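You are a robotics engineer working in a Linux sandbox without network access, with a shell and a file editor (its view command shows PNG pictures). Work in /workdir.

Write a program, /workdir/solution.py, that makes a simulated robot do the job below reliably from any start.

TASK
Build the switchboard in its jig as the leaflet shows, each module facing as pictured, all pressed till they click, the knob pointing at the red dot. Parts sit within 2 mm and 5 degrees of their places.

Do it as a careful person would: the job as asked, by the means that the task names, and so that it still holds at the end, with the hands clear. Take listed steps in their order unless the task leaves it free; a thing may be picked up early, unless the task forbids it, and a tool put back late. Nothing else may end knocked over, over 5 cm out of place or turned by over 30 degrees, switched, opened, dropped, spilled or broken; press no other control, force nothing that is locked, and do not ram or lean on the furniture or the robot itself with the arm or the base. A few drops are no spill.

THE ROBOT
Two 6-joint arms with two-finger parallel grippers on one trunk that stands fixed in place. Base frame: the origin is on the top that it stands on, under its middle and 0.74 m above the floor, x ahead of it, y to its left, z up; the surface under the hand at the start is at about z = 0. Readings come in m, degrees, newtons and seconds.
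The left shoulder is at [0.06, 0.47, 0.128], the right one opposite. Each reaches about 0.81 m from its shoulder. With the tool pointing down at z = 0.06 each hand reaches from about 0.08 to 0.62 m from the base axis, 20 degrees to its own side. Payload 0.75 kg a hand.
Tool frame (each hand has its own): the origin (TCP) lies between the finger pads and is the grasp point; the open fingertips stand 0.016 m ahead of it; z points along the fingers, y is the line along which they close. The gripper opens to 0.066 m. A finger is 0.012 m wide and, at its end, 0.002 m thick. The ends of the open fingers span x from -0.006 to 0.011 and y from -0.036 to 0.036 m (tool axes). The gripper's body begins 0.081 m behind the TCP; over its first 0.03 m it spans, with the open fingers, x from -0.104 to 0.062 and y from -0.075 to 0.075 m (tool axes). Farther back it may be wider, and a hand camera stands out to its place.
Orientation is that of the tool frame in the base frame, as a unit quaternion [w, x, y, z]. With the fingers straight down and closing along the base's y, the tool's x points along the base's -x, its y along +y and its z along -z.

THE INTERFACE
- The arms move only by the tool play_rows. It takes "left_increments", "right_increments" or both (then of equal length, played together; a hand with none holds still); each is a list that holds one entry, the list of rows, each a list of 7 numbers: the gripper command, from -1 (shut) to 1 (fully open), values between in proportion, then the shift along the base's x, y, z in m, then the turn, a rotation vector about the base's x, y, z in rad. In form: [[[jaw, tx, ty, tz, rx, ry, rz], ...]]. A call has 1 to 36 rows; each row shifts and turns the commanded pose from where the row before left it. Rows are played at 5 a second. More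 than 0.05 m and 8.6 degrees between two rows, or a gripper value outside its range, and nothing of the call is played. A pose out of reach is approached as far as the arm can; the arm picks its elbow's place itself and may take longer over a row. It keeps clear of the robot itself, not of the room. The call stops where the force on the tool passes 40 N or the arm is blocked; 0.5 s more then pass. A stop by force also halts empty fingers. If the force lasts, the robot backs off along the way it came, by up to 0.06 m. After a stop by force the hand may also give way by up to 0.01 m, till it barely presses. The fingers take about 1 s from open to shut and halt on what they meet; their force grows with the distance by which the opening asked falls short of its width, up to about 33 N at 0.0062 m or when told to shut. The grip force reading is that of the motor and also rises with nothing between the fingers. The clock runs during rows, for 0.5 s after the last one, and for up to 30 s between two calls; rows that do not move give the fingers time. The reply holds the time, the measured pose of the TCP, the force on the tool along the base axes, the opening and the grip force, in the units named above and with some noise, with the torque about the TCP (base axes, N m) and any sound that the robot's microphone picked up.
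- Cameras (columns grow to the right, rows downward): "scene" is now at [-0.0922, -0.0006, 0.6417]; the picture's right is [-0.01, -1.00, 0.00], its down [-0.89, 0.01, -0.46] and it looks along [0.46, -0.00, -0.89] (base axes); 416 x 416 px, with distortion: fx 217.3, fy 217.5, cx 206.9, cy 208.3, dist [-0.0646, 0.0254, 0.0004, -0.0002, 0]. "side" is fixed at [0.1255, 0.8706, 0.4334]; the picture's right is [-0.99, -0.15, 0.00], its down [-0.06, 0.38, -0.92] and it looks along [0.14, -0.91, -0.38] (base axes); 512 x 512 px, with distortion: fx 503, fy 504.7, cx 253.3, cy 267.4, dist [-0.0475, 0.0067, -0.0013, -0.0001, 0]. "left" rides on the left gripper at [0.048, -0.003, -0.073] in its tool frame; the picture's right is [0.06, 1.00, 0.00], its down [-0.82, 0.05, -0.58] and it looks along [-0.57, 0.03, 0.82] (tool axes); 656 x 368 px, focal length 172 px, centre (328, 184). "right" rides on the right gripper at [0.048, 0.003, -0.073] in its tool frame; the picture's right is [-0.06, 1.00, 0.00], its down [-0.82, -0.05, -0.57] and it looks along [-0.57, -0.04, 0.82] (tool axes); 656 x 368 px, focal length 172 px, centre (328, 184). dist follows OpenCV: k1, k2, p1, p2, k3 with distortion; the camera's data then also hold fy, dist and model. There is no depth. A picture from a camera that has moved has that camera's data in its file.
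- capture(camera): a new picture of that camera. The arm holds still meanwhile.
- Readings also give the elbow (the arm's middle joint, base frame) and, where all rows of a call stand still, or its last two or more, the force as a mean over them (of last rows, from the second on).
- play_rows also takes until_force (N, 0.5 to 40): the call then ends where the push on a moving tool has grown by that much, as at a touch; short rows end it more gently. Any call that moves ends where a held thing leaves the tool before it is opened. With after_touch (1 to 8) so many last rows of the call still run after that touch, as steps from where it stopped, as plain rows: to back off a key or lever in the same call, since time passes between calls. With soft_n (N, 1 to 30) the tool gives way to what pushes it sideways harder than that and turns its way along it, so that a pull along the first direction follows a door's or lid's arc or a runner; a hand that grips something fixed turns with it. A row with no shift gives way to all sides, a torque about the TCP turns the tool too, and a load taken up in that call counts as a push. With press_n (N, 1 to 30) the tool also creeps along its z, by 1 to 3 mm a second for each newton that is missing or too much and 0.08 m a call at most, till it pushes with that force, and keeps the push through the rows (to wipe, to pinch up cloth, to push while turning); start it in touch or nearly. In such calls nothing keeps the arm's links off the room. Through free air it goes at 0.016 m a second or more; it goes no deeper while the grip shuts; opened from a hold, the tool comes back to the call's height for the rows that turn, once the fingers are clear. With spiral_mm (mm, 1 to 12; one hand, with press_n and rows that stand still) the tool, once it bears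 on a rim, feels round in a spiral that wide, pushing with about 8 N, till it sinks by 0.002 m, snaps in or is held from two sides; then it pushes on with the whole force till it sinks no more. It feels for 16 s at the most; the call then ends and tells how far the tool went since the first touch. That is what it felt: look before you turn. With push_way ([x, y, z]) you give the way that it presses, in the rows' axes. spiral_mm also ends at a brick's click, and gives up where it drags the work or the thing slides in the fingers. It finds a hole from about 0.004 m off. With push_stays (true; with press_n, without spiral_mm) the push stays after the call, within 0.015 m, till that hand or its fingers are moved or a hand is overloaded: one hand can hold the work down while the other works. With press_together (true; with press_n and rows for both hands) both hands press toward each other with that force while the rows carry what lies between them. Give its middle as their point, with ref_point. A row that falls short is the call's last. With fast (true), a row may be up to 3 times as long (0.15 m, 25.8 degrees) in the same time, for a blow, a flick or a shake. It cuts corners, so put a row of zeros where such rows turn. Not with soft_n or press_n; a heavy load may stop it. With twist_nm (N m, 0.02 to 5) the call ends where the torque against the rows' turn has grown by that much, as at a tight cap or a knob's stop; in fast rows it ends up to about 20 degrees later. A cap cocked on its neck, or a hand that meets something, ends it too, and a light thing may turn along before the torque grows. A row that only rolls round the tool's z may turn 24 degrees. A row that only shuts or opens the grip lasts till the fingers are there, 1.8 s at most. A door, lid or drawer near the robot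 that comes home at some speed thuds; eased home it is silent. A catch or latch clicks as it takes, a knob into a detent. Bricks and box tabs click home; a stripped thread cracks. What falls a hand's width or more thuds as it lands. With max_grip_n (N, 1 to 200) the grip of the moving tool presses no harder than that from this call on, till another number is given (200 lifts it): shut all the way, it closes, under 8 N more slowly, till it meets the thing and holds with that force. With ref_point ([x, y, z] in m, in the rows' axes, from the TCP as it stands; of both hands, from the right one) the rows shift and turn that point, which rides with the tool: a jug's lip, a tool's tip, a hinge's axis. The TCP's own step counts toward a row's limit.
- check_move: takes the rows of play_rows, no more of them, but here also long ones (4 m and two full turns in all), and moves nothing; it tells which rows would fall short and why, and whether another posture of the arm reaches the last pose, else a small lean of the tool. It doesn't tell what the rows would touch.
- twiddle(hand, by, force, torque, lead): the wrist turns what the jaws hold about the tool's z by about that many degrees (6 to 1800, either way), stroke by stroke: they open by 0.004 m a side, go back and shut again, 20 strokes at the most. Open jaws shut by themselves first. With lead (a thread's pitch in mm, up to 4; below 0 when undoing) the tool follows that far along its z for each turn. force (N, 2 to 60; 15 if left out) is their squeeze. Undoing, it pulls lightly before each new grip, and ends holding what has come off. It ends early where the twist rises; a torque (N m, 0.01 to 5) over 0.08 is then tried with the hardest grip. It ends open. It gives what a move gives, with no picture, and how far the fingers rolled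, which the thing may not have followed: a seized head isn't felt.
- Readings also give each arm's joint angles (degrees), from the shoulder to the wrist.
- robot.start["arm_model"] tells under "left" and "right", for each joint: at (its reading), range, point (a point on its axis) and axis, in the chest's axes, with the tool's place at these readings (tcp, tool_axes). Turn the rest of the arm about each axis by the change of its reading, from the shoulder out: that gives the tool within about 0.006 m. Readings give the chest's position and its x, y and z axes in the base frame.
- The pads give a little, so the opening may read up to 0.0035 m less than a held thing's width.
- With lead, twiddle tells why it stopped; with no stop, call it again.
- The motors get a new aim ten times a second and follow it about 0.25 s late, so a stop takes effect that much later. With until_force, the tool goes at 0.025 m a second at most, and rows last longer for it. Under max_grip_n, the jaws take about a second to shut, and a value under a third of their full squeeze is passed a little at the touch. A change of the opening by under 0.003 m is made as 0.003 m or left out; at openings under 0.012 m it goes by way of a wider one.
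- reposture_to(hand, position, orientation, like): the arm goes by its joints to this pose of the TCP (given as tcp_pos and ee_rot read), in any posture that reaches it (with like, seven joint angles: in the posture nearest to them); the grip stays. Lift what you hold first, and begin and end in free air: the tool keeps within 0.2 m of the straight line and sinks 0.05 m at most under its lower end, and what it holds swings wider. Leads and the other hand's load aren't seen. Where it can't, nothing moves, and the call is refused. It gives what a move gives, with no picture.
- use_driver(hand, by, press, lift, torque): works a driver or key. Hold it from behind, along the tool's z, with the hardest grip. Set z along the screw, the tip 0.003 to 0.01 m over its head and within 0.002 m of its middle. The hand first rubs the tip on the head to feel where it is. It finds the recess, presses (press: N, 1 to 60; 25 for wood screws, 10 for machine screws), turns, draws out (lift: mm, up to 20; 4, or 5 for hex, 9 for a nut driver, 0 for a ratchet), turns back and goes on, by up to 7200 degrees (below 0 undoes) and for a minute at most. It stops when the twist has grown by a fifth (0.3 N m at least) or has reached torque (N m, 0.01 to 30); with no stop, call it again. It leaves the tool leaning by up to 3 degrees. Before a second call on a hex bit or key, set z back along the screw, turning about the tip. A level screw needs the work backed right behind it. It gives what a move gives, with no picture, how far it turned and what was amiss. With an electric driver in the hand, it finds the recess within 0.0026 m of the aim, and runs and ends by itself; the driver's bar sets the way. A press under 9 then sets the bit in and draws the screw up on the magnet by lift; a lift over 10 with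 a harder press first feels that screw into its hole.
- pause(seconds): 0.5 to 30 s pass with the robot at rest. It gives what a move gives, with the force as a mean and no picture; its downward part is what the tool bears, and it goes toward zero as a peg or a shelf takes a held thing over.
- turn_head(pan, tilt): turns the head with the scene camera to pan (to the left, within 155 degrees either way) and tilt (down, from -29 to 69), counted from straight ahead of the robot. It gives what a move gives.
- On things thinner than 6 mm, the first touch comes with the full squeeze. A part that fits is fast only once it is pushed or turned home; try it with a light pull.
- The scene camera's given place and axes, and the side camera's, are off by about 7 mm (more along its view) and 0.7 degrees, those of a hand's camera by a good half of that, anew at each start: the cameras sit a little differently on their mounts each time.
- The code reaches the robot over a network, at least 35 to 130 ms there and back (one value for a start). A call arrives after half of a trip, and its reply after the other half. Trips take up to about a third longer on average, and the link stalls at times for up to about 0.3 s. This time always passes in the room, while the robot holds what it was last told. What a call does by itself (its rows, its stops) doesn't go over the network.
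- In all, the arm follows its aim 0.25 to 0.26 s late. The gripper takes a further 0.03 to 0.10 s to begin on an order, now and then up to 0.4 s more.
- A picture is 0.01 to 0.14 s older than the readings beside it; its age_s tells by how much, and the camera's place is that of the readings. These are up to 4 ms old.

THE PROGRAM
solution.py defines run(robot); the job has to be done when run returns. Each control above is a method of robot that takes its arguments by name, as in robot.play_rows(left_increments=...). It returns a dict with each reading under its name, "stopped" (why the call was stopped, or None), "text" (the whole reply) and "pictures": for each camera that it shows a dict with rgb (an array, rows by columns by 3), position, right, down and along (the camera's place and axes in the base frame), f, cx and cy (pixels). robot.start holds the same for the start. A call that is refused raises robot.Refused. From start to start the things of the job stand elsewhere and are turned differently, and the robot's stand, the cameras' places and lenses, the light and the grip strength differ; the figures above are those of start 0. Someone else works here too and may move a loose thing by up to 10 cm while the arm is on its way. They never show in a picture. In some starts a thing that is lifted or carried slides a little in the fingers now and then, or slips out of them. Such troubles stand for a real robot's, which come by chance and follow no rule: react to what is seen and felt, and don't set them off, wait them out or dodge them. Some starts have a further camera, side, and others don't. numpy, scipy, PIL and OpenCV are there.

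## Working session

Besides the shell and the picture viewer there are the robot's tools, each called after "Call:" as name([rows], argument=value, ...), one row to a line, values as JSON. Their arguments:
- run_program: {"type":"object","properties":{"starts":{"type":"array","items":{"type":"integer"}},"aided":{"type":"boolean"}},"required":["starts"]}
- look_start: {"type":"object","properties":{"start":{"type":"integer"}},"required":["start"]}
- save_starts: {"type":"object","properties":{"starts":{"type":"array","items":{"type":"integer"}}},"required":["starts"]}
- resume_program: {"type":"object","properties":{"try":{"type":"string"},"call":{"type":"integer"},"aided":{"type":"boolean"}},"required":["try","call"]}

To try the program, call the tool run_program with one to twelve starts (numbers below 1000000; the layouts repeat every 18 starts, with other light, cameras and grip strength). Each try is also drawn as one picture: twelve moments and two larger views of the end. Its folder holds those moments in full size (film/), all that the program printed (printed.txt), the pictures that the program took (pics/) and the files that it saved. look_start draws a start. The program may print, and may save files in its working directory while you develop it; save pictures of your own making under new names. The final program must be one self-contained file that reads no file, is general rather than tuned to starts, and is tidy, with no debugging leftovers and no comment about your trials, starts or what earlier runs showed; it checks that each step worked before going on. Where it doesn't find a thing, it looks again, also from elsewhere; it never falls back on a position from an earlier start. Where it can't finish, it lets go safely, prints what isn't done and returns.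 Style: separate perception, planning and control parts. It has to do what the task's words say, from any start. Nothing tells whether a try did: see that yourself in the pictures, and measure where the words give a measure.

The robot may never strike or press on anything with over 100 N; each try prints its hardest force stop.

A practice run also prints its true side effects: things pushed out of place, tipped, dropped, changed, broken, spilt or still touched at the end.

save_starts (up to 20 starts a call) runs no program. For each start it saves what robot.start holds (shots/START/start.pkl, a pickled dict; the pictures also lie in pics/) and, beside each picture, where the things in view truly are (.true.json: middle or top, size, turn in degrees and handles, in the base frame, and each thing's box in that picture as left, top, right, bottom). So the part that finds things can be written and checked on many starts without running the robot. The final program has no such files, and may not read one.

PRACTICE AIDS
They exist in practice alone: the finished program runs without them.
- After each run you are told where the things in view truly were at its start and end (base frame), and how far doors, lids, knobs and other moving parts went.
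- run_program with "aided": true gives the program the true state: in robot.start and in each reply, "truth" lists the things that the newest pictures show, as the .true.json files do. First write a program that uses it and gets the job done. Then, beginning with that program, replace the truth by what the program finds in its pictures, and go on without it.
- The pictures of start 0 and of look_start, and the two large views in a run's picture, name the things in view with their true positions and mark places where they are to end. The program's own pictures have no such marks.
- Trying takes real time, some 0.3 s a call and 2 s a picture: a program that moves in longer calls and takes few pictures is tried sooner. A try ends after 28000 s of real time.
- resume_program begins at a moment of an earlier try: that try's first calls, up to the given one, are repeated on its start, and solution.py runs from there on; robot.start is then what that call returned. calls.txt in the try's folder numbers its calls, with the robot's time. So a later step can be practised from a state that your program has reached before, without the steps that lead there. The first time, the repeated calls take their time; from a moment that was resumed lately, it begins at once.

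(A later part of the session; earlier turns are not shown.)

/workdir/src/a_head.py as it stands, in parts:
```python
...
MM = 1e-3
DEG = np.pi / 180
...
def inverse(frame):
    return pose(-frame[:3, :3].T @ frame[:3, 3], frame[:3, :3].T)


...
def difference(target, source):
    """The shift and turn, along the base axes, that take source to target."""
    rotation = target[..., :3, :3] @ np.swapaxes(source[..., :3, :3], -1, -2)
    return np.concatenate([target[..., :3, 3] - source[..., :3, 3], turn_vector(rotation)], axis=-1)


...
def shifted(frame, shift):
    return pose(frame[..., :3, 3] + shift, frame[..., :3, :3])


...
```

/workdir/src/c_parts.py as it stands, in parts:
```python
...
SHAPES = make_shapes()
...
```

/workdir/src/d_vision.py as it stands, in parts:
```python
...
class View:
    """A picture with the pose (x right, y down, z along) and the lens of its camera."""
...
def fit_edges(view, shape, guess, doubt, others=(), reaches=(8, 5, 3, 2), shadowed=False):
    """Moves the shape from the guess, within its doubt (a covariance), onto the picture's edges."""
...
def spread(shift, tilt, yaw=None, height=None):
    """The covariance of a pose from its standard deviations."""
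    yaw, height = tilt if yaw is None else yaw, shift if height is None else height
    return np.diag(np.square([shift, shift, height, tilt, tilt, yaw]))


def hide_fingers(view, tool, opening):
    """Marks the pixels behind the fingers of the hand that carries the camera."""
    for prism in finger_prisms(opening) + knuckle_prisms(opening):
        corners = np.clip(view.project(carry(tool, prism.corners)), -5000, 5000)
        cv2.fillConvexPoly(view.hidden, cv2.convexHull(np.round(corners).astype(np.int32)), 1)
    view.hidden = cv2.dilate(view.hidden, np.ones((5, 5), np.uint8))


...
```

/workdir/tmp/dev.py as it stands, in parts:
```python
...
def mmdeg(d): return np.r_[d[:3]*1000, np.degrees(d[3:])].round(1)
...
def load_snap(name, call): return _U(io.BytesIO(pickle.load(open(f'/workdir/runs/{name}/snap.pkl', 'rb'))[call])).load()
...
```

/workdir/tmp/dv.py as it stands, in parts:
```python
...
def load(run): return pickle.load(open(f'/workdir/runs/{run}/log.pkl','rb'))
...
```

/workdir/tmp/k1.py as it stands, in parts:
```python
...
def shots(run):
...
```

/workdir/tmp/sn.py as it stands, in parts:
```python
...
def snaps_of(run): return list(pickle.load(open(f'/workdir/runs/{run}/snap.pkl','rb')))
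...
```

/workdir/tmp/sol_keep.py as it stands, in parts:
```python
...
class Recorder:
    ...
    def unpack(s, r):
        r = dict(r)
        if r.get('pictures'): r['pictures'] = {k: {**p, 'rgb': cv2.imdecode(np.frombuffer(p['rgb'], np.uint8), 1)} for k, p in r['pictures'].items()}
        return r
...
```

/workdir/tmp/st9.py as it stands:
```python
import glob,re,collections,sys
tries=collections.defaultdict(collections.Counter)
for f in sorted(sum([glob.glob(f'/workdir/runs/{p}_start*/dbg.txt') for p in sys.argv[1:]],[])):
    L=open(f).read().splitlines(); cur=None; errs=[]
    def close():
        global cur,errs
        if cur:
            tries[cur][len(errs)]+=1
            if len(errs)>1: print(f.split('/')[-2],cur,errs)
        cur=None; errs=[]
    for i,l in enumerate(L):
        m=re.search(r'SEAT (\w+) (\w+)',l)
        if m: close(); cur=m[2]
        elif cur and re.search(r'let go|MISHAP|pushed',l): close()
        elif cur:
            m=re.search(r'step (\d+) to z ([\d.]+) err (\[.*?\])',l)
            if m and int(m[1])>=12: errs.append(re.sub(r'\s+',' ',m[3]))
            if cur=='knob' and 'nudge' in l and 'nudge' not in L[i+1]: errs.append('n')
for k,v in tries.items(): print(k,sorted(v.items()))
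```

```bash
cd /workdir; rm -rf tmp/src050; cp -r src tmp/src050; for s in 161 162 164 168 169 172; do echo "== $s"; grep -B4 -A7 "MISHAP" runs/050_start$s/dbg.txt | cut -c1-200; done; python3 tmp/st9.py 050 | cut -c1-200
```

```text
== 161
#342 565s   pushed [-0.4  0.9  0.3 -0.2  0.6 -0.1] [ 0.7  0.1 19.2] clicks 5 pops 0
#343 566s SECURED plate
#343 566s PICK right knob (0.262,-0.125,0.014) face down y29 lean 0 w25 ROUGH
#346 579s    refit knob -> None
#346 579s !!! MISHAP <run_path>.Mishap: the knob is not where it was ['_persist', '_fit', '_move', '_fetch', 'pick', 'track']
#349 582s examine knob [ 0.262 -0.125] 2.0
#349 582s    recognise [ 0.242 -0.133] -> None
#351 584s examine knob [ 0.336 -0.128] 0.65
#351 584s    recognise [ 0.34 -0.13] -> knob 1.30 (0.339,-0.131,0.001) upright y-176
#351 584s PICK right knob (0.339,-0.131,0.001) upright y-176 lean 16 w25 
#353 591s    refit knob -> knob 0.99 [-0.2 -0.4 -1.4  1.1 -0.1  2. ]
#355 592s    refit knob -> knob 0.93 [ 0.3 -0.1 -0.   1.5 -0.1 -0.2]
== 162
#352 556s SEAT left plate
#354 560s    held plate -> 1.00 slip [-0.1 -0.1 -0.  -0.1  0.   0. ]
#354 560s    sight board [ 0.  -0.5 -0.3  0.1 -0.6  0.1] part in board [ -0.6   2.   84.2   0.1   0.8 180. ]
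#355 561s       step 2 to z 83.0 err [-0.2 -0.   1.2  0.4 -0. ] [-5.2  6.7 -0.7]
#356 562s !!! MISHAP <run_path>.Mishap: the left arm was stopped ['_persist', '_fit', '_move', 'seat', '_enter', 'go', 'follow', 'follow_joints', '_send']
#359 565s examine plate [ 0.348 -0.025] 2.0
#359 565s    recognise [ 0.348 -0.025] -> plate 1.32 (0.375,-0.055,-0.000) upright y96
#359 565s    fallen plate [ 0.348 -0.025] -> plate 1.25 (0.360,-0.021,0.049) upright y95 tilt 14
#359 565s PICK right plate (0.361,-0.022,0.049) upright y95 lean 20 w20 
#362 581s    refit plate -> plate 0.85 [-0.   1.7  0.8 -0.4 -0.6  0.3]
#364 583s    refit plate -> plate 0.85 [-0.2 -0.3 -0.2  0.   0.3 -0.1]
#366 586s   jaw 0 -> 18.6
== 164
#111 194s    held pilot -> 0.88 slip [-0.3 -0.1  0.   0.2 -0.8  0. ]
#111 194s SEAT left pilot
#113 197s    held pilot -> 0.89 slip [-0.7  0.   3.5 -0.  -1.  -0.1]
#113 197s    sight board [-0.  -0.   0.1  0.1  0.4  0.1] part in board [-75.4  -1.1  84.6  -2.7  -0.6 179.9]
#113 197s !!! MISHAP <run_path>.Mishap: the pilot is not held fit for seating ['_persist', '_fit', '_move', 'seat', '_enter', '_sight_held']
#113 197s PUT left pilot (0.350,0.180,0.000) upright y180
#114 200s !!! MISHAP <run_path>.Mishap: the left arm was stopped ['_persist', '_fit', '_move', 'put_down', 'travel', '_drive', 'follow_joints', '_send']
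#116 202s examine rocker [0.331 0.107] 2.0
#116 202s    recognise [0.326 0.099] -> pilot 1.07 (0.343,0.081,0.013) left side y131
#116 202s PICK left pilot (0.343,0.081,0.013) left side y131 lean 6 w32 
#118 212s    refit pilot -> pilot 0.79 [-2.8  0.2 -2.4 -2.3  9.3 -2.9]
#118 212s PICK left pilot (0.340,0.082,0.010) left side y128 lean 13 w32 
#120 223s    refit pilot -> pilot 0.75 [ 1.  -0.9  4.2 -1.9  0.9 -0.1]
#122 224s    refit pilot -> pilot 0.70 [-0.5 -0.1 -1.3 -0.7  0.4  0.6]
--
#444 768s SECURED plate
#444 768s PICK left knob (0.371,0.075,0.001) upright y76 lean 1 w25 
#446 772s    refit knob -> knob 0.58 [-1.9  1.4 -6.1 -0.4 -1.1 -0.2]
#448 775s    refit knob -> None
#448 775s !!! MISHAP <run_path>.Mishap: the knob is not where it was ['_persist', '_fit', '_move', '_fetch', 'pick', 'track']
#451 780s examine knob [0.369 0.076] 2.0
#451 780s    recognise [0.373 0.074] -> None
#453 782s examine knob [0.323 0.135] 0.21
#453 782s    recognise [0.354 0.16 ] -> None
#455 785s examine knob [0.173 0.102] 0.21
#457 787s examine knob [0.176 0.198] 0.13
#459 794s examine knob [0.173 0.504] 0.18
== 168
#177 287s   jaw 58 -> 57.8
#178 289s PICK left rocker (0.409,0.121,0.003) upright y-90 lean 0 w45 
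#181 298s    refit rocker -> rocker 0.96 [ 0.2  5.9 -4.  -0.9  0.1  0.2]
#183 299s    refit rocker -> None
#183 299s !!! MISHAP <run_path>.Mishap: the rocker is not where it was ['_persist', '_fit', '_move', '_fetch', 'pick', 'track']
#186 303s examine rocker [0.409 0.127] 2.0
#188 304s examine rocker [0.47  0.167] 0.35
#188 304s    recognise [0.465 0.177] -> rocker 1.41 (0.471,0.179,-0.001) upright y-87
#188 304s PICK right rocker (0.213,-0.177,0.010) right side y-10 lean 21 w32 
#191 316s    refit rocker -> rocker 0.98 [-0.2  0.6 -0.9 -0.8 -1.4  0.2]
#193 317s    refit rocker -> rocker 0.96 [-0.1  0.   0.  -0.9 -1.6 -0. ]
#195 321s   jaw 0 -> 31.8
== 169
#438 712s   pushed [-0.3 -0.5  0.3 -0.  -0.2  0. ] [ 1.4  2.  26.3] clicks 7 pops 0
#439 714s SECURED plate
#439 714s PICK right knob (0.189,-0.054,-0.001) upright y-85 lean 0 w25 
#441 719s    refit knob -> None
#441 719s !!! MISHAP <run_path>.Mishap: the knob is not where it was ['_persist', '_fit', '_move', '_fetch', 'pick', 'track']
#444 723s examine knob [ 0.189 -0.054] 2.0
#444 723s    recognise [ 0.166 -0.05 ] -> None
#446 726s examine knob [ 0.389 -0.192] 0.71
#446 726s    recognise [ 0.393 -0.191] -> knob 1.32 (0.392,-0.189,0.001) upright y84
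#446 726s PICK right knob (0.392,-0.189,0.001) upright y84 lean 1 w25 
#448 729s    refit knob -> knob 0.99 [ 0.6  0.3 -1.8  0.7  1.  -0.4]
#450 731s    refit knob -> knob 0.95 [-0.   0.  -0.4  0.5  2.1  0.9]
== 172
#77 134s    laid in board [ 0.5  0.4 29.8  0.6  0.1  0. ]
#77 134s SECURED grid
#77 134s PICK right pilot (0.261,-0.328,0.009) left side y-32 lean 39 w45 
#80 142s    refit pilot -> None
#80 142s !!! MISHAP <run_path>.Mishap: the pilot is not where it was ['_persist', '_fit', '_move', '_fetch', 'pick', 'track']
#83 148s examine rocker [ 0.275 -0.336] 2.0
#83 148s    recognise [ 0.228 -0.344] -> pilot 1.31 (0.207,-0.338,0.008) left side y-45
#85 150s examine rocker [ 0.218 -0.349] 2.0
#85 150s    recognise [ 0.225 -0.354] -> pilot 1.38 (0.207,-0.338,0.009) left side y-45
#85 150s PICK right pilot (0.207,-0.338,0.009) left side y-45 lean 39 w45 
#87 156s    refit pilot -> pilot 0.83 [-0.5  0.6 -0.3 -0.  -0.3 -0.3]
#89 157s    refit pilot -> pilot 0.76 [ 0.2  0.   0.1  0.1 -0.2  0.1]
050_start163 rocker ['[ 2.8 -1. 9.9 0.5 -1.1]', '[-0.1 -0.5 0.9 0. -0.4]']
050_start166 rocker ['[ 2. 1.9 11. 0.4 -1.1]', '[ 0.3 -0.6 -0.1 0.2 -0.1]']
050_start166 rocker ['[ 0.7 0.9 7.3 0.4 -0.6]', '[ 0.7 -0.2 -2.1 0.2 0. ]']
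050_start166 rocker ['[-0.1 2. 10.1 0.2 0.6]', '[ 0.6 0.2 -1.4 0. 0.4]']
050_start167 pilot ['[ 1.1 1.5 9.9 0.9 -0.9]', '[ 0.4 -0.2 2.1 0.3 -0.2]']
050_start167 rocker ['[ 1.9 -0.5 11. 0.4 -1.2]', '[-0.2 -0.7 -1.3 -0.2 -0. ]']
050_start168 rocker ['[ 1.8 0.9 10.6 0.6 -0.8]', '[ 0.4 -0.5 -1.8 -0.2 0. ]']
050_start168 rocker ['[ 2.4 1. 10.5 0.3 -1.1]', '[ 0.1 -0. -0.7 -0.2 0.1]']
050_start169 knob ['n', 'n']
050_start172 grid ['[ 1.9 0.8 3.9 0.2 -0.4]', '[ 0.5 -0.2 1.9 0. 0. ]']
050_start172 knob ['n', 'n']
grid [(1, 11), (2, 1)]
pilot [(0, 1), (1, 11), (2, 1)]
rocker [(1, 29), (2, 7)]
regulator [(1, 12)]
outlet [(1, 12)]
plate [(0, 1), (1, 12)]
knob [(1, 10), (2, 2)]
```

View /workdir/runs/050_start164/film.png

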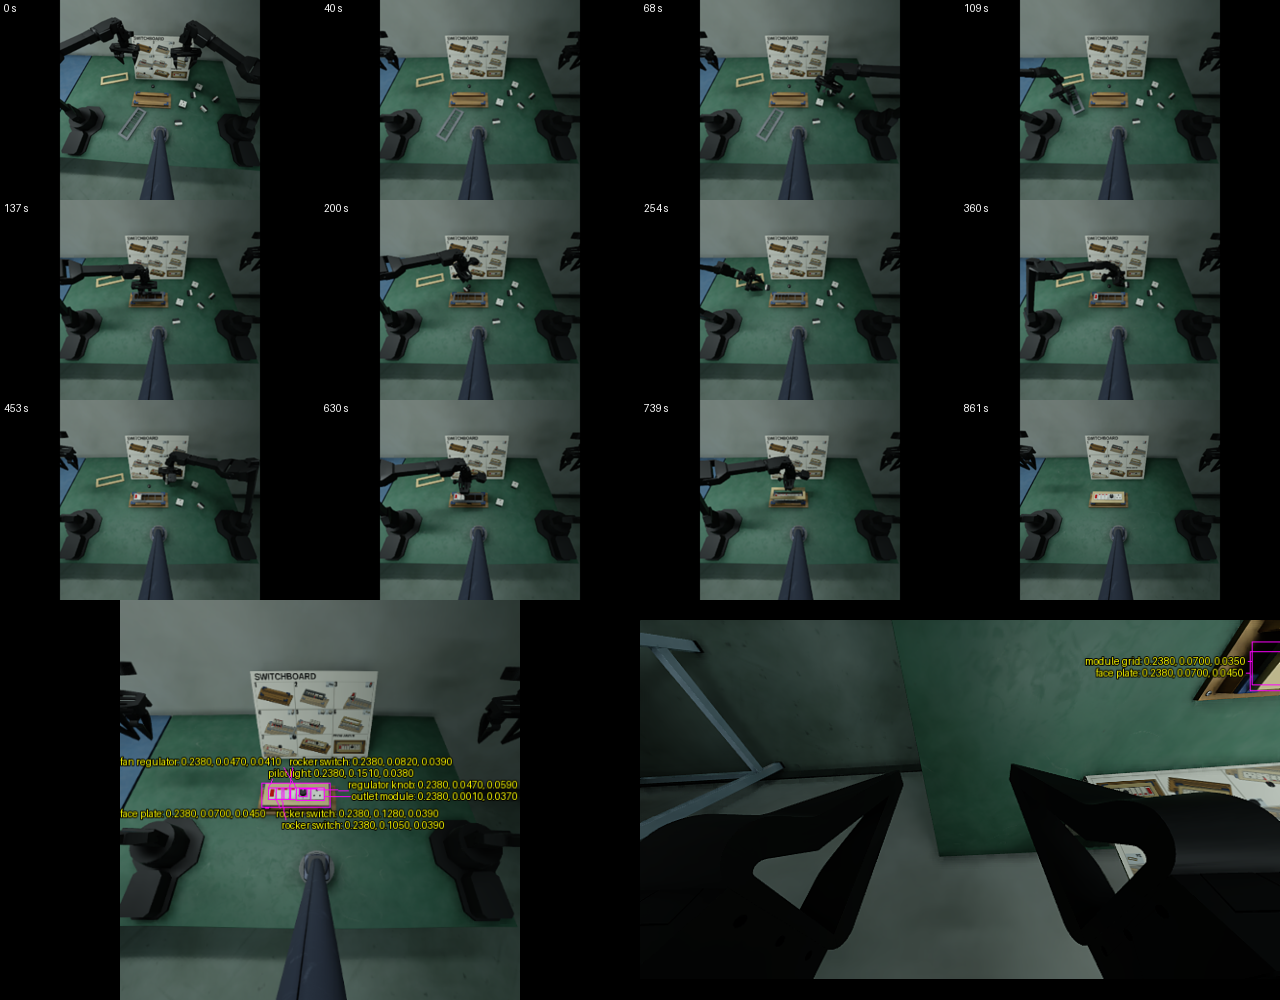

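```bash
cd /workdir; grep -h "recognise.*-> knob" runs/050_*/dbg.txt runs/046_*/dbg.txt runs/039_*/dbg.txt runs/037_*/dbg.txt | awk '{print $(NF-4),$(NF-3),$(NF-2),$(NF-1),$NF}' | sed 's/^knob //' | sort | awk '{printf "%s | ", $0} END {print ""}' | fold -w 220; echo; grep -n -B2 -A3 "recognise.*-> knob" runs/050_start161/dbg.txt runs/050_start169/dbg.txt | cut -c1-200 | head -50; sed -n '/#444 768s SECURED/,$p' runs/050_start164/dbg.txt | grep -E "examine|recognise|PICK|specks|fallen" | cut -c1-200
```

```text
1.04 (0.403,-0.057,-0.001) upright y-175 | 1.18 (0.262,-0.125,0.014) face down y29 | 1.22 (0.434,-0.008,0.001) upright y177 | 1.23 (0.411,-0.177,0.001) upright y66 | 1.24 (0.398,-0.278,0.002) upright y-151 | 1.24 (0.473,
-0.364,0.002) upright y-21 | 1.25 (0.308,-0.077,0.001) upright y-89 | 1.25 (0.414,-0.176,0.001) upright y68 | 1.26 (0.404,-0.057,-0.000) upright y-175 | 1.26 (0.420,-0.283,0.002) upright y-133 | 1.26 (0.442,-0.184,0.001)
 upright y60 | 1.27 (0.377,-0.171,0.001) upright y109 | 1.27 (0.422,-0.289,0.002) upright y-129 | 1.28 (0.364,-0.035,0.001) upright y-162 | 1.28 (0.370,0.075,-0.000) upright y76 | 1.28 (0.412,0.022,0.002) upright y-170 |
 1.28 (0.416,-0.184,0.001) upright y56 | 1.29 (0.362,0.067,0.000) upright y77 | 1.29 (0.411,-0.178,0.002) upright y56 | 1.29 (0.416,-0.287,0.001) upright y-133 | 1.30 (0.051,0.297,0.001) upright y-59 | 1.30 (0.315,-0.085
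,0.002) upright y-90 | 1.30 (0.339,-0.131,0.001) upright y-176 | 1.30 (0.371,0.075,0.001) upright y76 | 1.30 (0.406,-0.281,0.002) upright y-152 | 1.30 (0.411,-0.280,0.001) upright y-153 | 1.30 (0.439,-0.191,0.001) uprigh
t y60 | 1.31 (0.049,0.300,-0.001) upright y-58 | 1.31 (0.348,-0.136,0.002) upright y-176 | 1.31 (0.359,0.080,0.001) upright y76 | 1.31 (0.416,-0.174,0.001) upright y69 | 1.31 (0.433,-0.187,0.001) upright y166 | 1.31 (0.4
41,-0.181,0.002) upright y166 | 1.31 (0.446,-0.157,0.002) upright y-162 | 1.31 (0.447,-0.010,0.002) upright y177 | 1.31 (0.467,-0.144,0.001) upright y-162 | 1.31 (0.477,-0.257,0.001) upright y141 | 1.31 (0.484,-0.381,0.0
02) upright y-22 | 1.32 (0.309,-0.093,0.001) upright y-91 | 1.32 (0.332,-0.127,0.002) upright y-175 | 1.32 (0.376,-0.186,0.001) upright y108 | 1.32 (0.392,-0.189,0.001) upright y84 | 1.32 (0.406,-0.183,0.001) upright y57
 | 1.32 (0.411,0.015,0.001) upright y-168 | 1.32 (0.452,-0.165,0.001) upright y-163 | 1.32 (0.481,-0.256,0.001) upright y143 | 1.32 (0.500,-0.247,0.001) upright y142 | 1.33 (0.365,-0.015,0.001) upright y-162 | 1.33 (0.38
0,-0.035,0.002) upright y-162 | 1.33 (0.400,-0.173,0.001) upright y110 | 1.33 (0.430,-0.186,0.002) upright y61 | 1.34 (0.389,-0.207,0.001) upright y84 | 1.39 (0.189,-0.054,-0.001) upright y-85 | 

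runs/050_start161/dbg.txt-22-#37 68s examine rocker [ 0.275 -0.138] 0.53
runs/050_start161/dbg.txt-23-#37 68s    recognise [ 0.273 -0.137] -> rocker 1.36 (0.250,-0.133,0.009) right side y177
runs/050_start161/dbg.txt:24:#37 68s    recognise [ 0.243 -0.134] -> knob 1.18 (0.262,-0.125,0.014) face down y29
runs/050_start161/dbg.txt-25-#39 71s examine rocker [ 0.239 -0.225] 0.51
runs/050_start161/dbg.txt-26-#39 71s    recognise [ 0.243 -0.224] -> pilot 1.39 (0.265,-0.218,0.010) left side y-176
runs/050_start161/dbg.txt-27-#41 74s examine rocker [ 0.218 -0.372] 0.76
--
runs/050_start161/dbg.txt-260-#349 582s    recognise [ 0.242 -0.133] -> None
runs/050_start161/dbg.txt-261-#351 584s examine knob [ 0.336 -0.128] 0.65
runs/050_start161/dbg.txt:262:#351 584s    recognise [ 0.34 -0.13] -> knob 1.30 (0.339,-0.131,0.001) upright y-176
runs/050_start161/dbg.txt-263-#351 584s PICK right knob (0.339,-0.131,0.001) upright y-176 lean 16 w25 
runs/050_start161/dbg.txt-264-#353 591s    refit knob -> knob 0.99 [-0.2 -0.4 -1.4  1.1 -0.1  2. ]
runs/050_start161/dbg.txt-265-#355 592s    refit knob -> knob 0.93 [ 0.3 -0.1 -0.   1.5 -0.1 -0.2]
--
runs/050_start169/dbg.txt-19-#35 64s examine rocker [ 0.179 -0.069] 0.52
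runs/050_start169/dbg.txt-20-#35 64s    recognise [ 0.177 -0.065] -> rocker 1.34 (0.203,-0.061,0.009) right side y14
runs/050_start169/dbg.txt:21:#35 64s    recognise [ 0.222 -0.029] -> knob 1.39 (0.189,-0.054,-0.001) upright y-85
runs/050_start169/dbg.txt-22-#37 68s examine rocker [ 0.215 -0.195] 0.59
runs/050_start169/dbg.txt-23-#37 68s    recognise [ 0.216 -0.188] -> rocker 1.34 (0.207,-0.165,0.009) right side y111
runs/050_start169/dbg.txt-24-#39 71s examine rocker [ 0.23  -0.372] 0.96
--
runs/050_start169/dbg.txt-302-#444 723s    recognise [ 0.166 -0.05 ] -> None
runs/050_start169/dbg.txt-303-#446 726s examine knob [ 0.389 -0.192] 0.71
runs/050_start169/dbg.txt:304:#446 726s    recognise [ 0.393 -0.191] -> knob 1.32 (0.392,-0.189,0.001) upright y84
runs/050_start169/dbg.txt-305-#446 726s PICK right knob (0.392,-0.189,0.001) upright y84 lean 1 w25 
runs/050_start169/dbg.txt-306-#448 729s    refit knob -> knob 0.99 [ 0.6  0.3 -1.8  0.7  1.  -0.4]
runs/050_start169/dbg.txt-307-#450 731s    refit knob -> knob 0.95 [-0.   0.  -0.4  0.5  2.1  0.9]
#444 768s PICK left knob (0.371,0.075,0.001) upright y76 lean 1 w25 
#451 780s examine knob [0.369 0.076] 2.0
#451 780s    recognise [0.373 0.074] -> None
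#453 782s examine knob [0.323 0.135] 0.21
#453 782s    recognise [0.354 0.16 ] -> None
#455 785s examine knob [0.173 0.102] 0.21
#457 787s examine knob [0.176 0.198] 0.13
#459 794s examine knob [0.173 0.504] 0.18
#459 794s    recognise [0.216 0.496] -> None
#461 799s examine knob [ 0.123 -0.002] 0.12
#461 799s    recognise [ 0.118 -0.019] -> None
#463 802s examine knob [ 0.176 -0.021] 0.11
#463 802s    recognise [ 0.177 -0.026] -> None
#466 810s examine knob [ 0.303 -0.083] 0.11
#466 810s    recognise [ 0.283 -0.124] -> None
#468 812s examine knob [ 0.322 -0.001] 0.1
#470 814s examine knob [0.334 0.068] 0.11
#470 814s    recognise [0.368 0.072] -> knob 1.28 (0.370,0.075,-0.000) upright y76
#470 814s PICK left knob (0.370,0.075,-0.000) upright y76 lean 2 w25 
```

```bash
cd /workdir/tmp; python3 ov.py 050_start164 446,448,451,470 2; sed -n '/#470 814s PICK/,$p' ../runs/050_start164/dbg.txt | cut -c1-200 | head -30
```

```text
#470 814s PICK left knob (0.370,0.075,-0.000) upright y76 lean 2 w25 
#473 825s    refit knob -> knob 0.62 [-1.5  1.3 -3.9  0.2 -1.2 -1.2]
#475 828s    refit knob -> knob 0.54 [ 0.1 -0.4  0.7 -0.7  0.1  0. ]
#477 832s   jaw 0 -> 23.8
#479 834s    held knob -> 0.87 slip [ 1.  -0.  -2.1 -0.2  1.2 -1. ]
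#479 834s SEAT left knob
#481 841s    held knob -> 0.93 slip [-1.  -0.   5.7  0.3 -2.2  0.8]
#481 841s    sight board [-0.2  0.  -0.7 -0.4  0.  -0.1] part in board [23.9  2.8 83.1  2.   0.9 -1.3]
#482 842s       step 1 to z 82.0 err [ 0.6 -0.8 -0.7  0.3  0.3] [ 2.7 -7.1  0.5]
#483 844s       step 3 to z 73.0 err [ 0.4 -0.5  0.  -0.1 -0.6] [-0.8  1.7  0.1]
#484 844s    held knob -> 0.94 slip [ 0.   0.   0.   0.2  0.2 -0.2]
#484 844s    sight board [ 0.2 -0.2 -0.3 -0.  -0.1  0. ] part in board [23.2 -0.6 73.3 -0.3 -0.9  0.7]
#485 845s       step nudge err [-0.6  0.3 -2.2 -0.3 -0.1  0.1] [0.3 0.6 1.7]
#486 846s       step nudge err [-0.5 -0.  -0.4 -0.4 -0.   0.1] [0.  0.  1.2]
#487 846s       step nudge err [-0.6  0.1 -1.1 -0.5  0.2  0.1] [-1.5  2.9 -0.2]
#488 847s       step nudge err [-0.7 -0.3 -0.2 -0.6  0.3  0.1] [-0.1  0.5  1.9]
#489 848s       step nudge err [-0.4 -0.   0.7 -0.6  0.3  0.1] [ 1.1 -0.5  3. ]
#490 849s       step nudge err [-0.9 -0.1 -1.4 -0.7  0.6  0.1] [-0.3  0.9  2.4]
#491 850s       step nudge err [-0.9  0.   0.4 -0.7  0.6  0.1] [-0.7  2.6  1.8]
#492 851s       step nudge err [-0.8  0.1  2.1 -0.7  0.6  0.1] [0.  1.2 5. ]
#493 851s    held knob -> 0.92 slip [ 0.1 -0.  -0.   0.3  0.4  0.2]
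#493 851s    sight board [-0.1  0.5 -0.1  0.2 -0.1 -0. ] part in board [22.6  0.3 57.2 -1.  -0.  -0.1]
#497 855s   pushed [ 0.5  0.5 -1.5  0.3 -0.1 -0.2] [ 3.2 -4.4 11.4] clicks 6 pops 0
#497 855s   let go (0.251,0.053,0.050) upright y-91 [ 3.2 -4.4 11.4]
#498 856s   jaw 33 -> 32.7
#499 858s SECURED knob
#500 861s END cpu 87s
```

View /workdir/tmp/a.png

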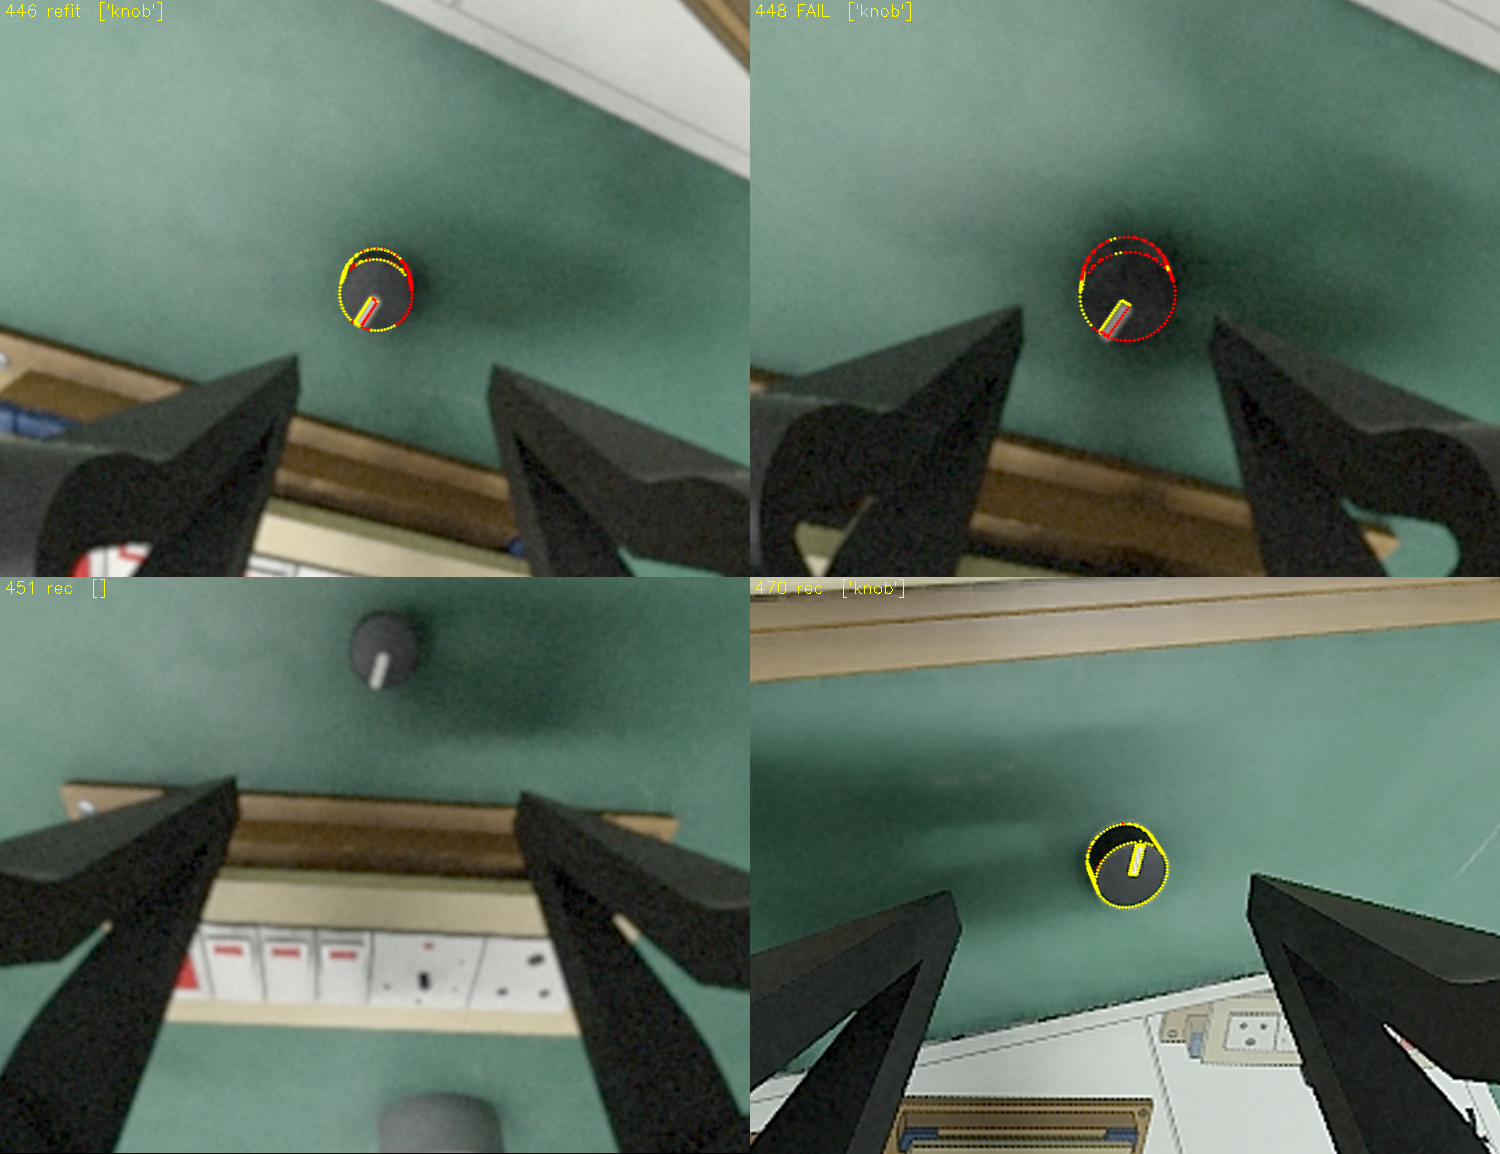

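```bash
cd /workdir/tmp; cat sn.py ov.py k3.py | head -120
```

```text
# from sn import *: the current sources with dev helpers; load_snap(run, call)
import sys,glob,os
os.chdir('/workdir'); DBG='/dev/null'
for _f in sorted(glob.glob('/workdir/src/*.py'))+['/workdir/tmp/rec.py','/workdir/tmp/dev.py']: exec(compile(open(_f).read(),_f,'exec'),globals())
np.set_printoptions(suppress=True,linewidth=200,precision=3)
VERB=[0]
def dbg(*a):
    if VERB[0]: print(*a)
def _shot(*a): pass
def log_of(run): return [e for e in pickle.load(open(f'/workdir/runs/{run}/log.pkl','rb')) if e[0]!='note']
def snaps_of(run): return list(pickle.load(open(f'/workdir/runs/{run}/snap.pkl','rb')))
fr=_fr
# ov.py run first last [cols] : overlays of the fits noted for pictures in a range of calls
import sys; sys.path.insert(0,'/workdir/tmp')
from dv import *
run=sys.argv[1]; sel=sys.argv[2]; cols=int(sys.argv[3]) if len(sys.argv)>3 else 3; half=int(sys.argv[4]) if len(sys.argv)>4 else 110
want=set()
for w in sel.split(','):
    a,_,b=w.partition('-'); want|=set(range(int(a),int(b or a)+1))
n=-1; shots={}
for e in load(run):
    if e[0]!='note':
        n+=1
        if e[0]=='capture' and n in want: shots[n]=[e,None,[],'']
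    elif e[2][0]=='fit' and n in shots: shots[n][1]=e[2][1]; shots[n][2]+=e[2][3]; shots[n][3]+=e[2][2]+' '
ims=[]
for n,(e,fr,things,tag) in shots.items():
    pic=list(unpack(e[2])['pictures'].values())[0]; v=View(pic,fr); sc=1500/cols/(2*half*1.3)
    im=np.ascontiguousarray(draw(v,[(SHAPES[k],f) for k,f in things],sc))
    c=v.project(carry(things[0][1],SHAPES[things[0][0]].centre)) if things else np.array(v.hidden.shape[::-1])/2
    H,W=v.hidden.shape; hw=min(int(half*1.3),W//2); hh=min(half,H//2); c=np.clip(c,(hw,hh),(W-hw,H-hh))
    im=im[int((c[1]-hh)*sc):int((c[1]+hh)*sc),int((c[0]-hw)*sc):int((c[0]+hw)*sc)].copy()
    cv2.putText(im,f'{n} {tag} {[k for k,_ in things]}',(4,16),0,.55,(0,255,255),1); ims.append(im)
sheet(ims,cols)
import sys; sys.path.insert(0,'/workdir/tmp')
import k1
from sn import *
T={'104':2,'100':2,'103':-4,'106':0,'107':0,'142':0,'149':-3,'150':1,'151':0,'152':1,'153':0,'154':0,'155':-1,'156':-1,'157':1,'158':1,'159':0,'160':-1}
for run in ['045_start104','043_start100','043_start103','043_start106','043_start107','042_start142']+sorted(r.split('/')[-1] for r in glob.glob('/workdir/runs/046_*')):
    job=load_snap(run,snaps_of(run)[-1]); row=[]; rel=None
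    for n,(e,frm,th,last) in list(k1.shots(run).items())[-6:]:
        side,pic=list(k1.unpack(e[2])['pictures'].items())[0]; w=last[side+'_grip_width']
        if w>0.03: rel=None; continue
        arm=job.bench.arms[side=='right']; tool=frm@inverse(arm.mount); v=View(pic,frm); hide_fingers(v,tool,w); f=th[-1][1]
        g=f@flat_pose(0,0,0,float(sys.argv[1])*DEG) if rel is None else tool@rel
        r=refit_held(v,Part('knob',g),tool,[(job.bench.board_shape,job.bench.jig.frame)])
        rel=inverse(tool)@r.frame
        row.append(f'{np.degrees(yaw_of(inverse(f)@r.frame)):5.1f}({r.score:.2f})')
    if rel is not None: print(run,T.get(run[-3:]),f'mark {np.degrees(np.arctan2(rel[1,1],rel[0,1])):5.0f}',' '.join(row))
```

```bash
cd /workdir/tmp; cat k1.py | head -20; cat > k4.py <<'E'
import sys; sys.path.insert(0,'/workdir/tmp')
import k1
from sn import *
cases=[]
for run in sorted(r.split('/')[-1] for p in ('037','039','046','050') for r in glob.glob(f'/workdir/runs/{p}_*')):
    try: job=load_snap(run,snaps_of(run)[-1])
    except Exception as e: print(run,e); continue
    for n,(e,frm,th,last) in k1.shots(run).items():
        side,pic=list(k1.unpack(e[2])['pictures'].items())[0]
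        if side=='scene' or not th or th[-1][0]!='knob': continue
        w=last[side+'_grip_width']
        if w<0.04 or th[-1][1][2,3]>0.02: continue
        arm=job.bench.arms[side=='right']
        cases.append((run,n,pic,frm,frm@inverse(arm.mount),w,th[-1][1]))
pickle.dump(cases,open('/workdir/tmp/knobs.pkl','wb')); print(len(cases))
E
python3 k4.py
cat > k5.py <<'E'
import sys; sys.path.insert(0,'/workdir/tmp')
from sn import *
rows=[]
for run,n,pic,frm,tool,w,f in pickle.load(open('/workdir/tmp/knobs.pkl','rb')):
    v=View(pic,frm); hide_fingers(v,tool,w); d=spread(7*MM,1.5*DEG,6*DEG,5*MM)
    a=fit_edges(v,SHAPES['knob'],f,d,(),(4,3,2)); b=fit_edges(v,SHAPES['knob'],f,d,(),(4,3,2),shadowed=True)
    off=shifted(f,np.array([.04,.03,0])); c=fit_edges(v,SHAPES['knob'],off,d,(),(10,7,4,3,2),shadowed=True)
    rows.append((a.agreement,run,n,round(b.agreement,2),mmdeg(difference(b.frame,a.frame)),round(c.agreement,2)))
rows.sort(key=lambda r:r[0])
for r in rows[:22]: print(round(r[0],2),*r[1:])
print(np.percentile([r[5] for r in rows],[50,90,100]), np.percentile([np.abs(r[4]) for r in rows],90,axis=0))
E
python3 k5.py
```

```text
import sys; sys.path.insert(0,'/workdir/tmp')
from dv import *
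def shots(run):
    n=-1; out={}
    for e in load(run):
        if e[0]!='note':
            n+=1
            if isinstance(e[2],dict) and 'left_grip_width' in e[2]: last=e[2]
            if e[0]=='capture': out[n]=[e,None,[],last]
        elif e[2][0]=='fit' and n in out: out[n][1]=e[2][1]; out[n][2]+=e[2][3]
    return {n:v for n,v in out.items() if v[2] and v[2][-1][0]=='knob'}
def cases(run):
    for n,(e,fr,th,last) in list(shots(run).items())[-6:]:
        r=unpack(e[2]); side,pic=list(r['pictures'].items())[0]
        yield n,View(pic,fr),th[-1][1],last[side+'_grip_width']
if __name__=='__main__':
  for run,truth in (('043_start100',2),('043_start103',-4),('043_start106',0),('043_start107',-1),('042_start142',0)):
    print(run,truth)
    for n,v,f,w in cases(run):
        row=[]
166
0.0 050_start169 441 0.0 [-3.1 -0.8 -0.5 -0.1 -0.   0.2] 0.29
0.01 046_start156 345 0.05 [ 0.8 -0.6  0.8  0.   0.1  0.1] 0.13
0.23 050_start169 35 0.35 [  0.5  -0.7   3.1  -0.2   0.3 -13.3] 0.2
0.23 050_start161 37 0.39 [-0.5 -0.  -1.9  0.  -0.   2.2] 0.0
0.45 050_start164 448 0.7 [ 2.1  0.2  4.5 -0.6 -0.1 -2.1] 0.1
0.5 050_start164 475 0.73 [ 2.5  0.1  5.  -0.5 -0.1 -1.8] 0.05
0.53 037_start129 420 0.64 [-0.3  0.1 -0.8  0.2  0.2  0.4] 0.07
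0.55 039_start146 412 0.7 [ 1.4  0.1  2.8 -0.6  0.2 -0.5] 0.0
0.57 046_start150 383 0.66 [ 0.4 -0.1  0.7 -0.1 -0.2 -0.6] 0.0
0.59 050_start164 446 0.74 [ 0.1 -0.   0.1 -0.2 -0.   0.2] 0.08
0.6 046_start149 395 0.75 [ 1.3  0.2  2.4 -1.1  0.1  0.2] 0.03
0.63 050_start164 473 0.79 [ 0.6  0.   1.2 -0.4 -0.1 -0.3] 0.08
0.65 050_start168 366 0.74 [ 0.2 -0.1  0.4 -0.   0.  -0.4] 0.03
0.66 046_start149 393 0.67 [-0.   0.  -0.1 -0.1  0.  -0.3] 0.0
0.69 039_start146 410 0.79 [ 1.5 -0.1  4.3 -0.8  0.6 -1.2] 0.02
0.69 039_start147 427 0.76 [-0.4  0.2 -0.9  0.2  0.4  0.7] 0.01
0.69 037_start128 395 0.81 [-0.4 -0.  -1.3 -0.1  0.1  0.9] 0.26
0.7 037_start125 370 0.89 [ 0.1  0.  -0.4 -0.2 -0.2  0.6] 0.21
0.7 050_start170 372 0.73 [-0.1  0.1 -0.2  0.4  0.5 -0.5] 0.05
0.7 037_start129 418 0.81 [-0.2  0.1 -0.6 -0.   0.2  0.5] 0.08
0.7 037_start126 377 0.75 [ 0.   0.   0.   0.1  0.  -0.1] 0.17
0.7 050_start165 438 0.74 [-0.9  0.6 -2.  -0.9 -0.1  1. ] 0.14
[0.08 0.29 0.44] [0.6  0.3  1.95 0.55 0.35 0.9 ]
```

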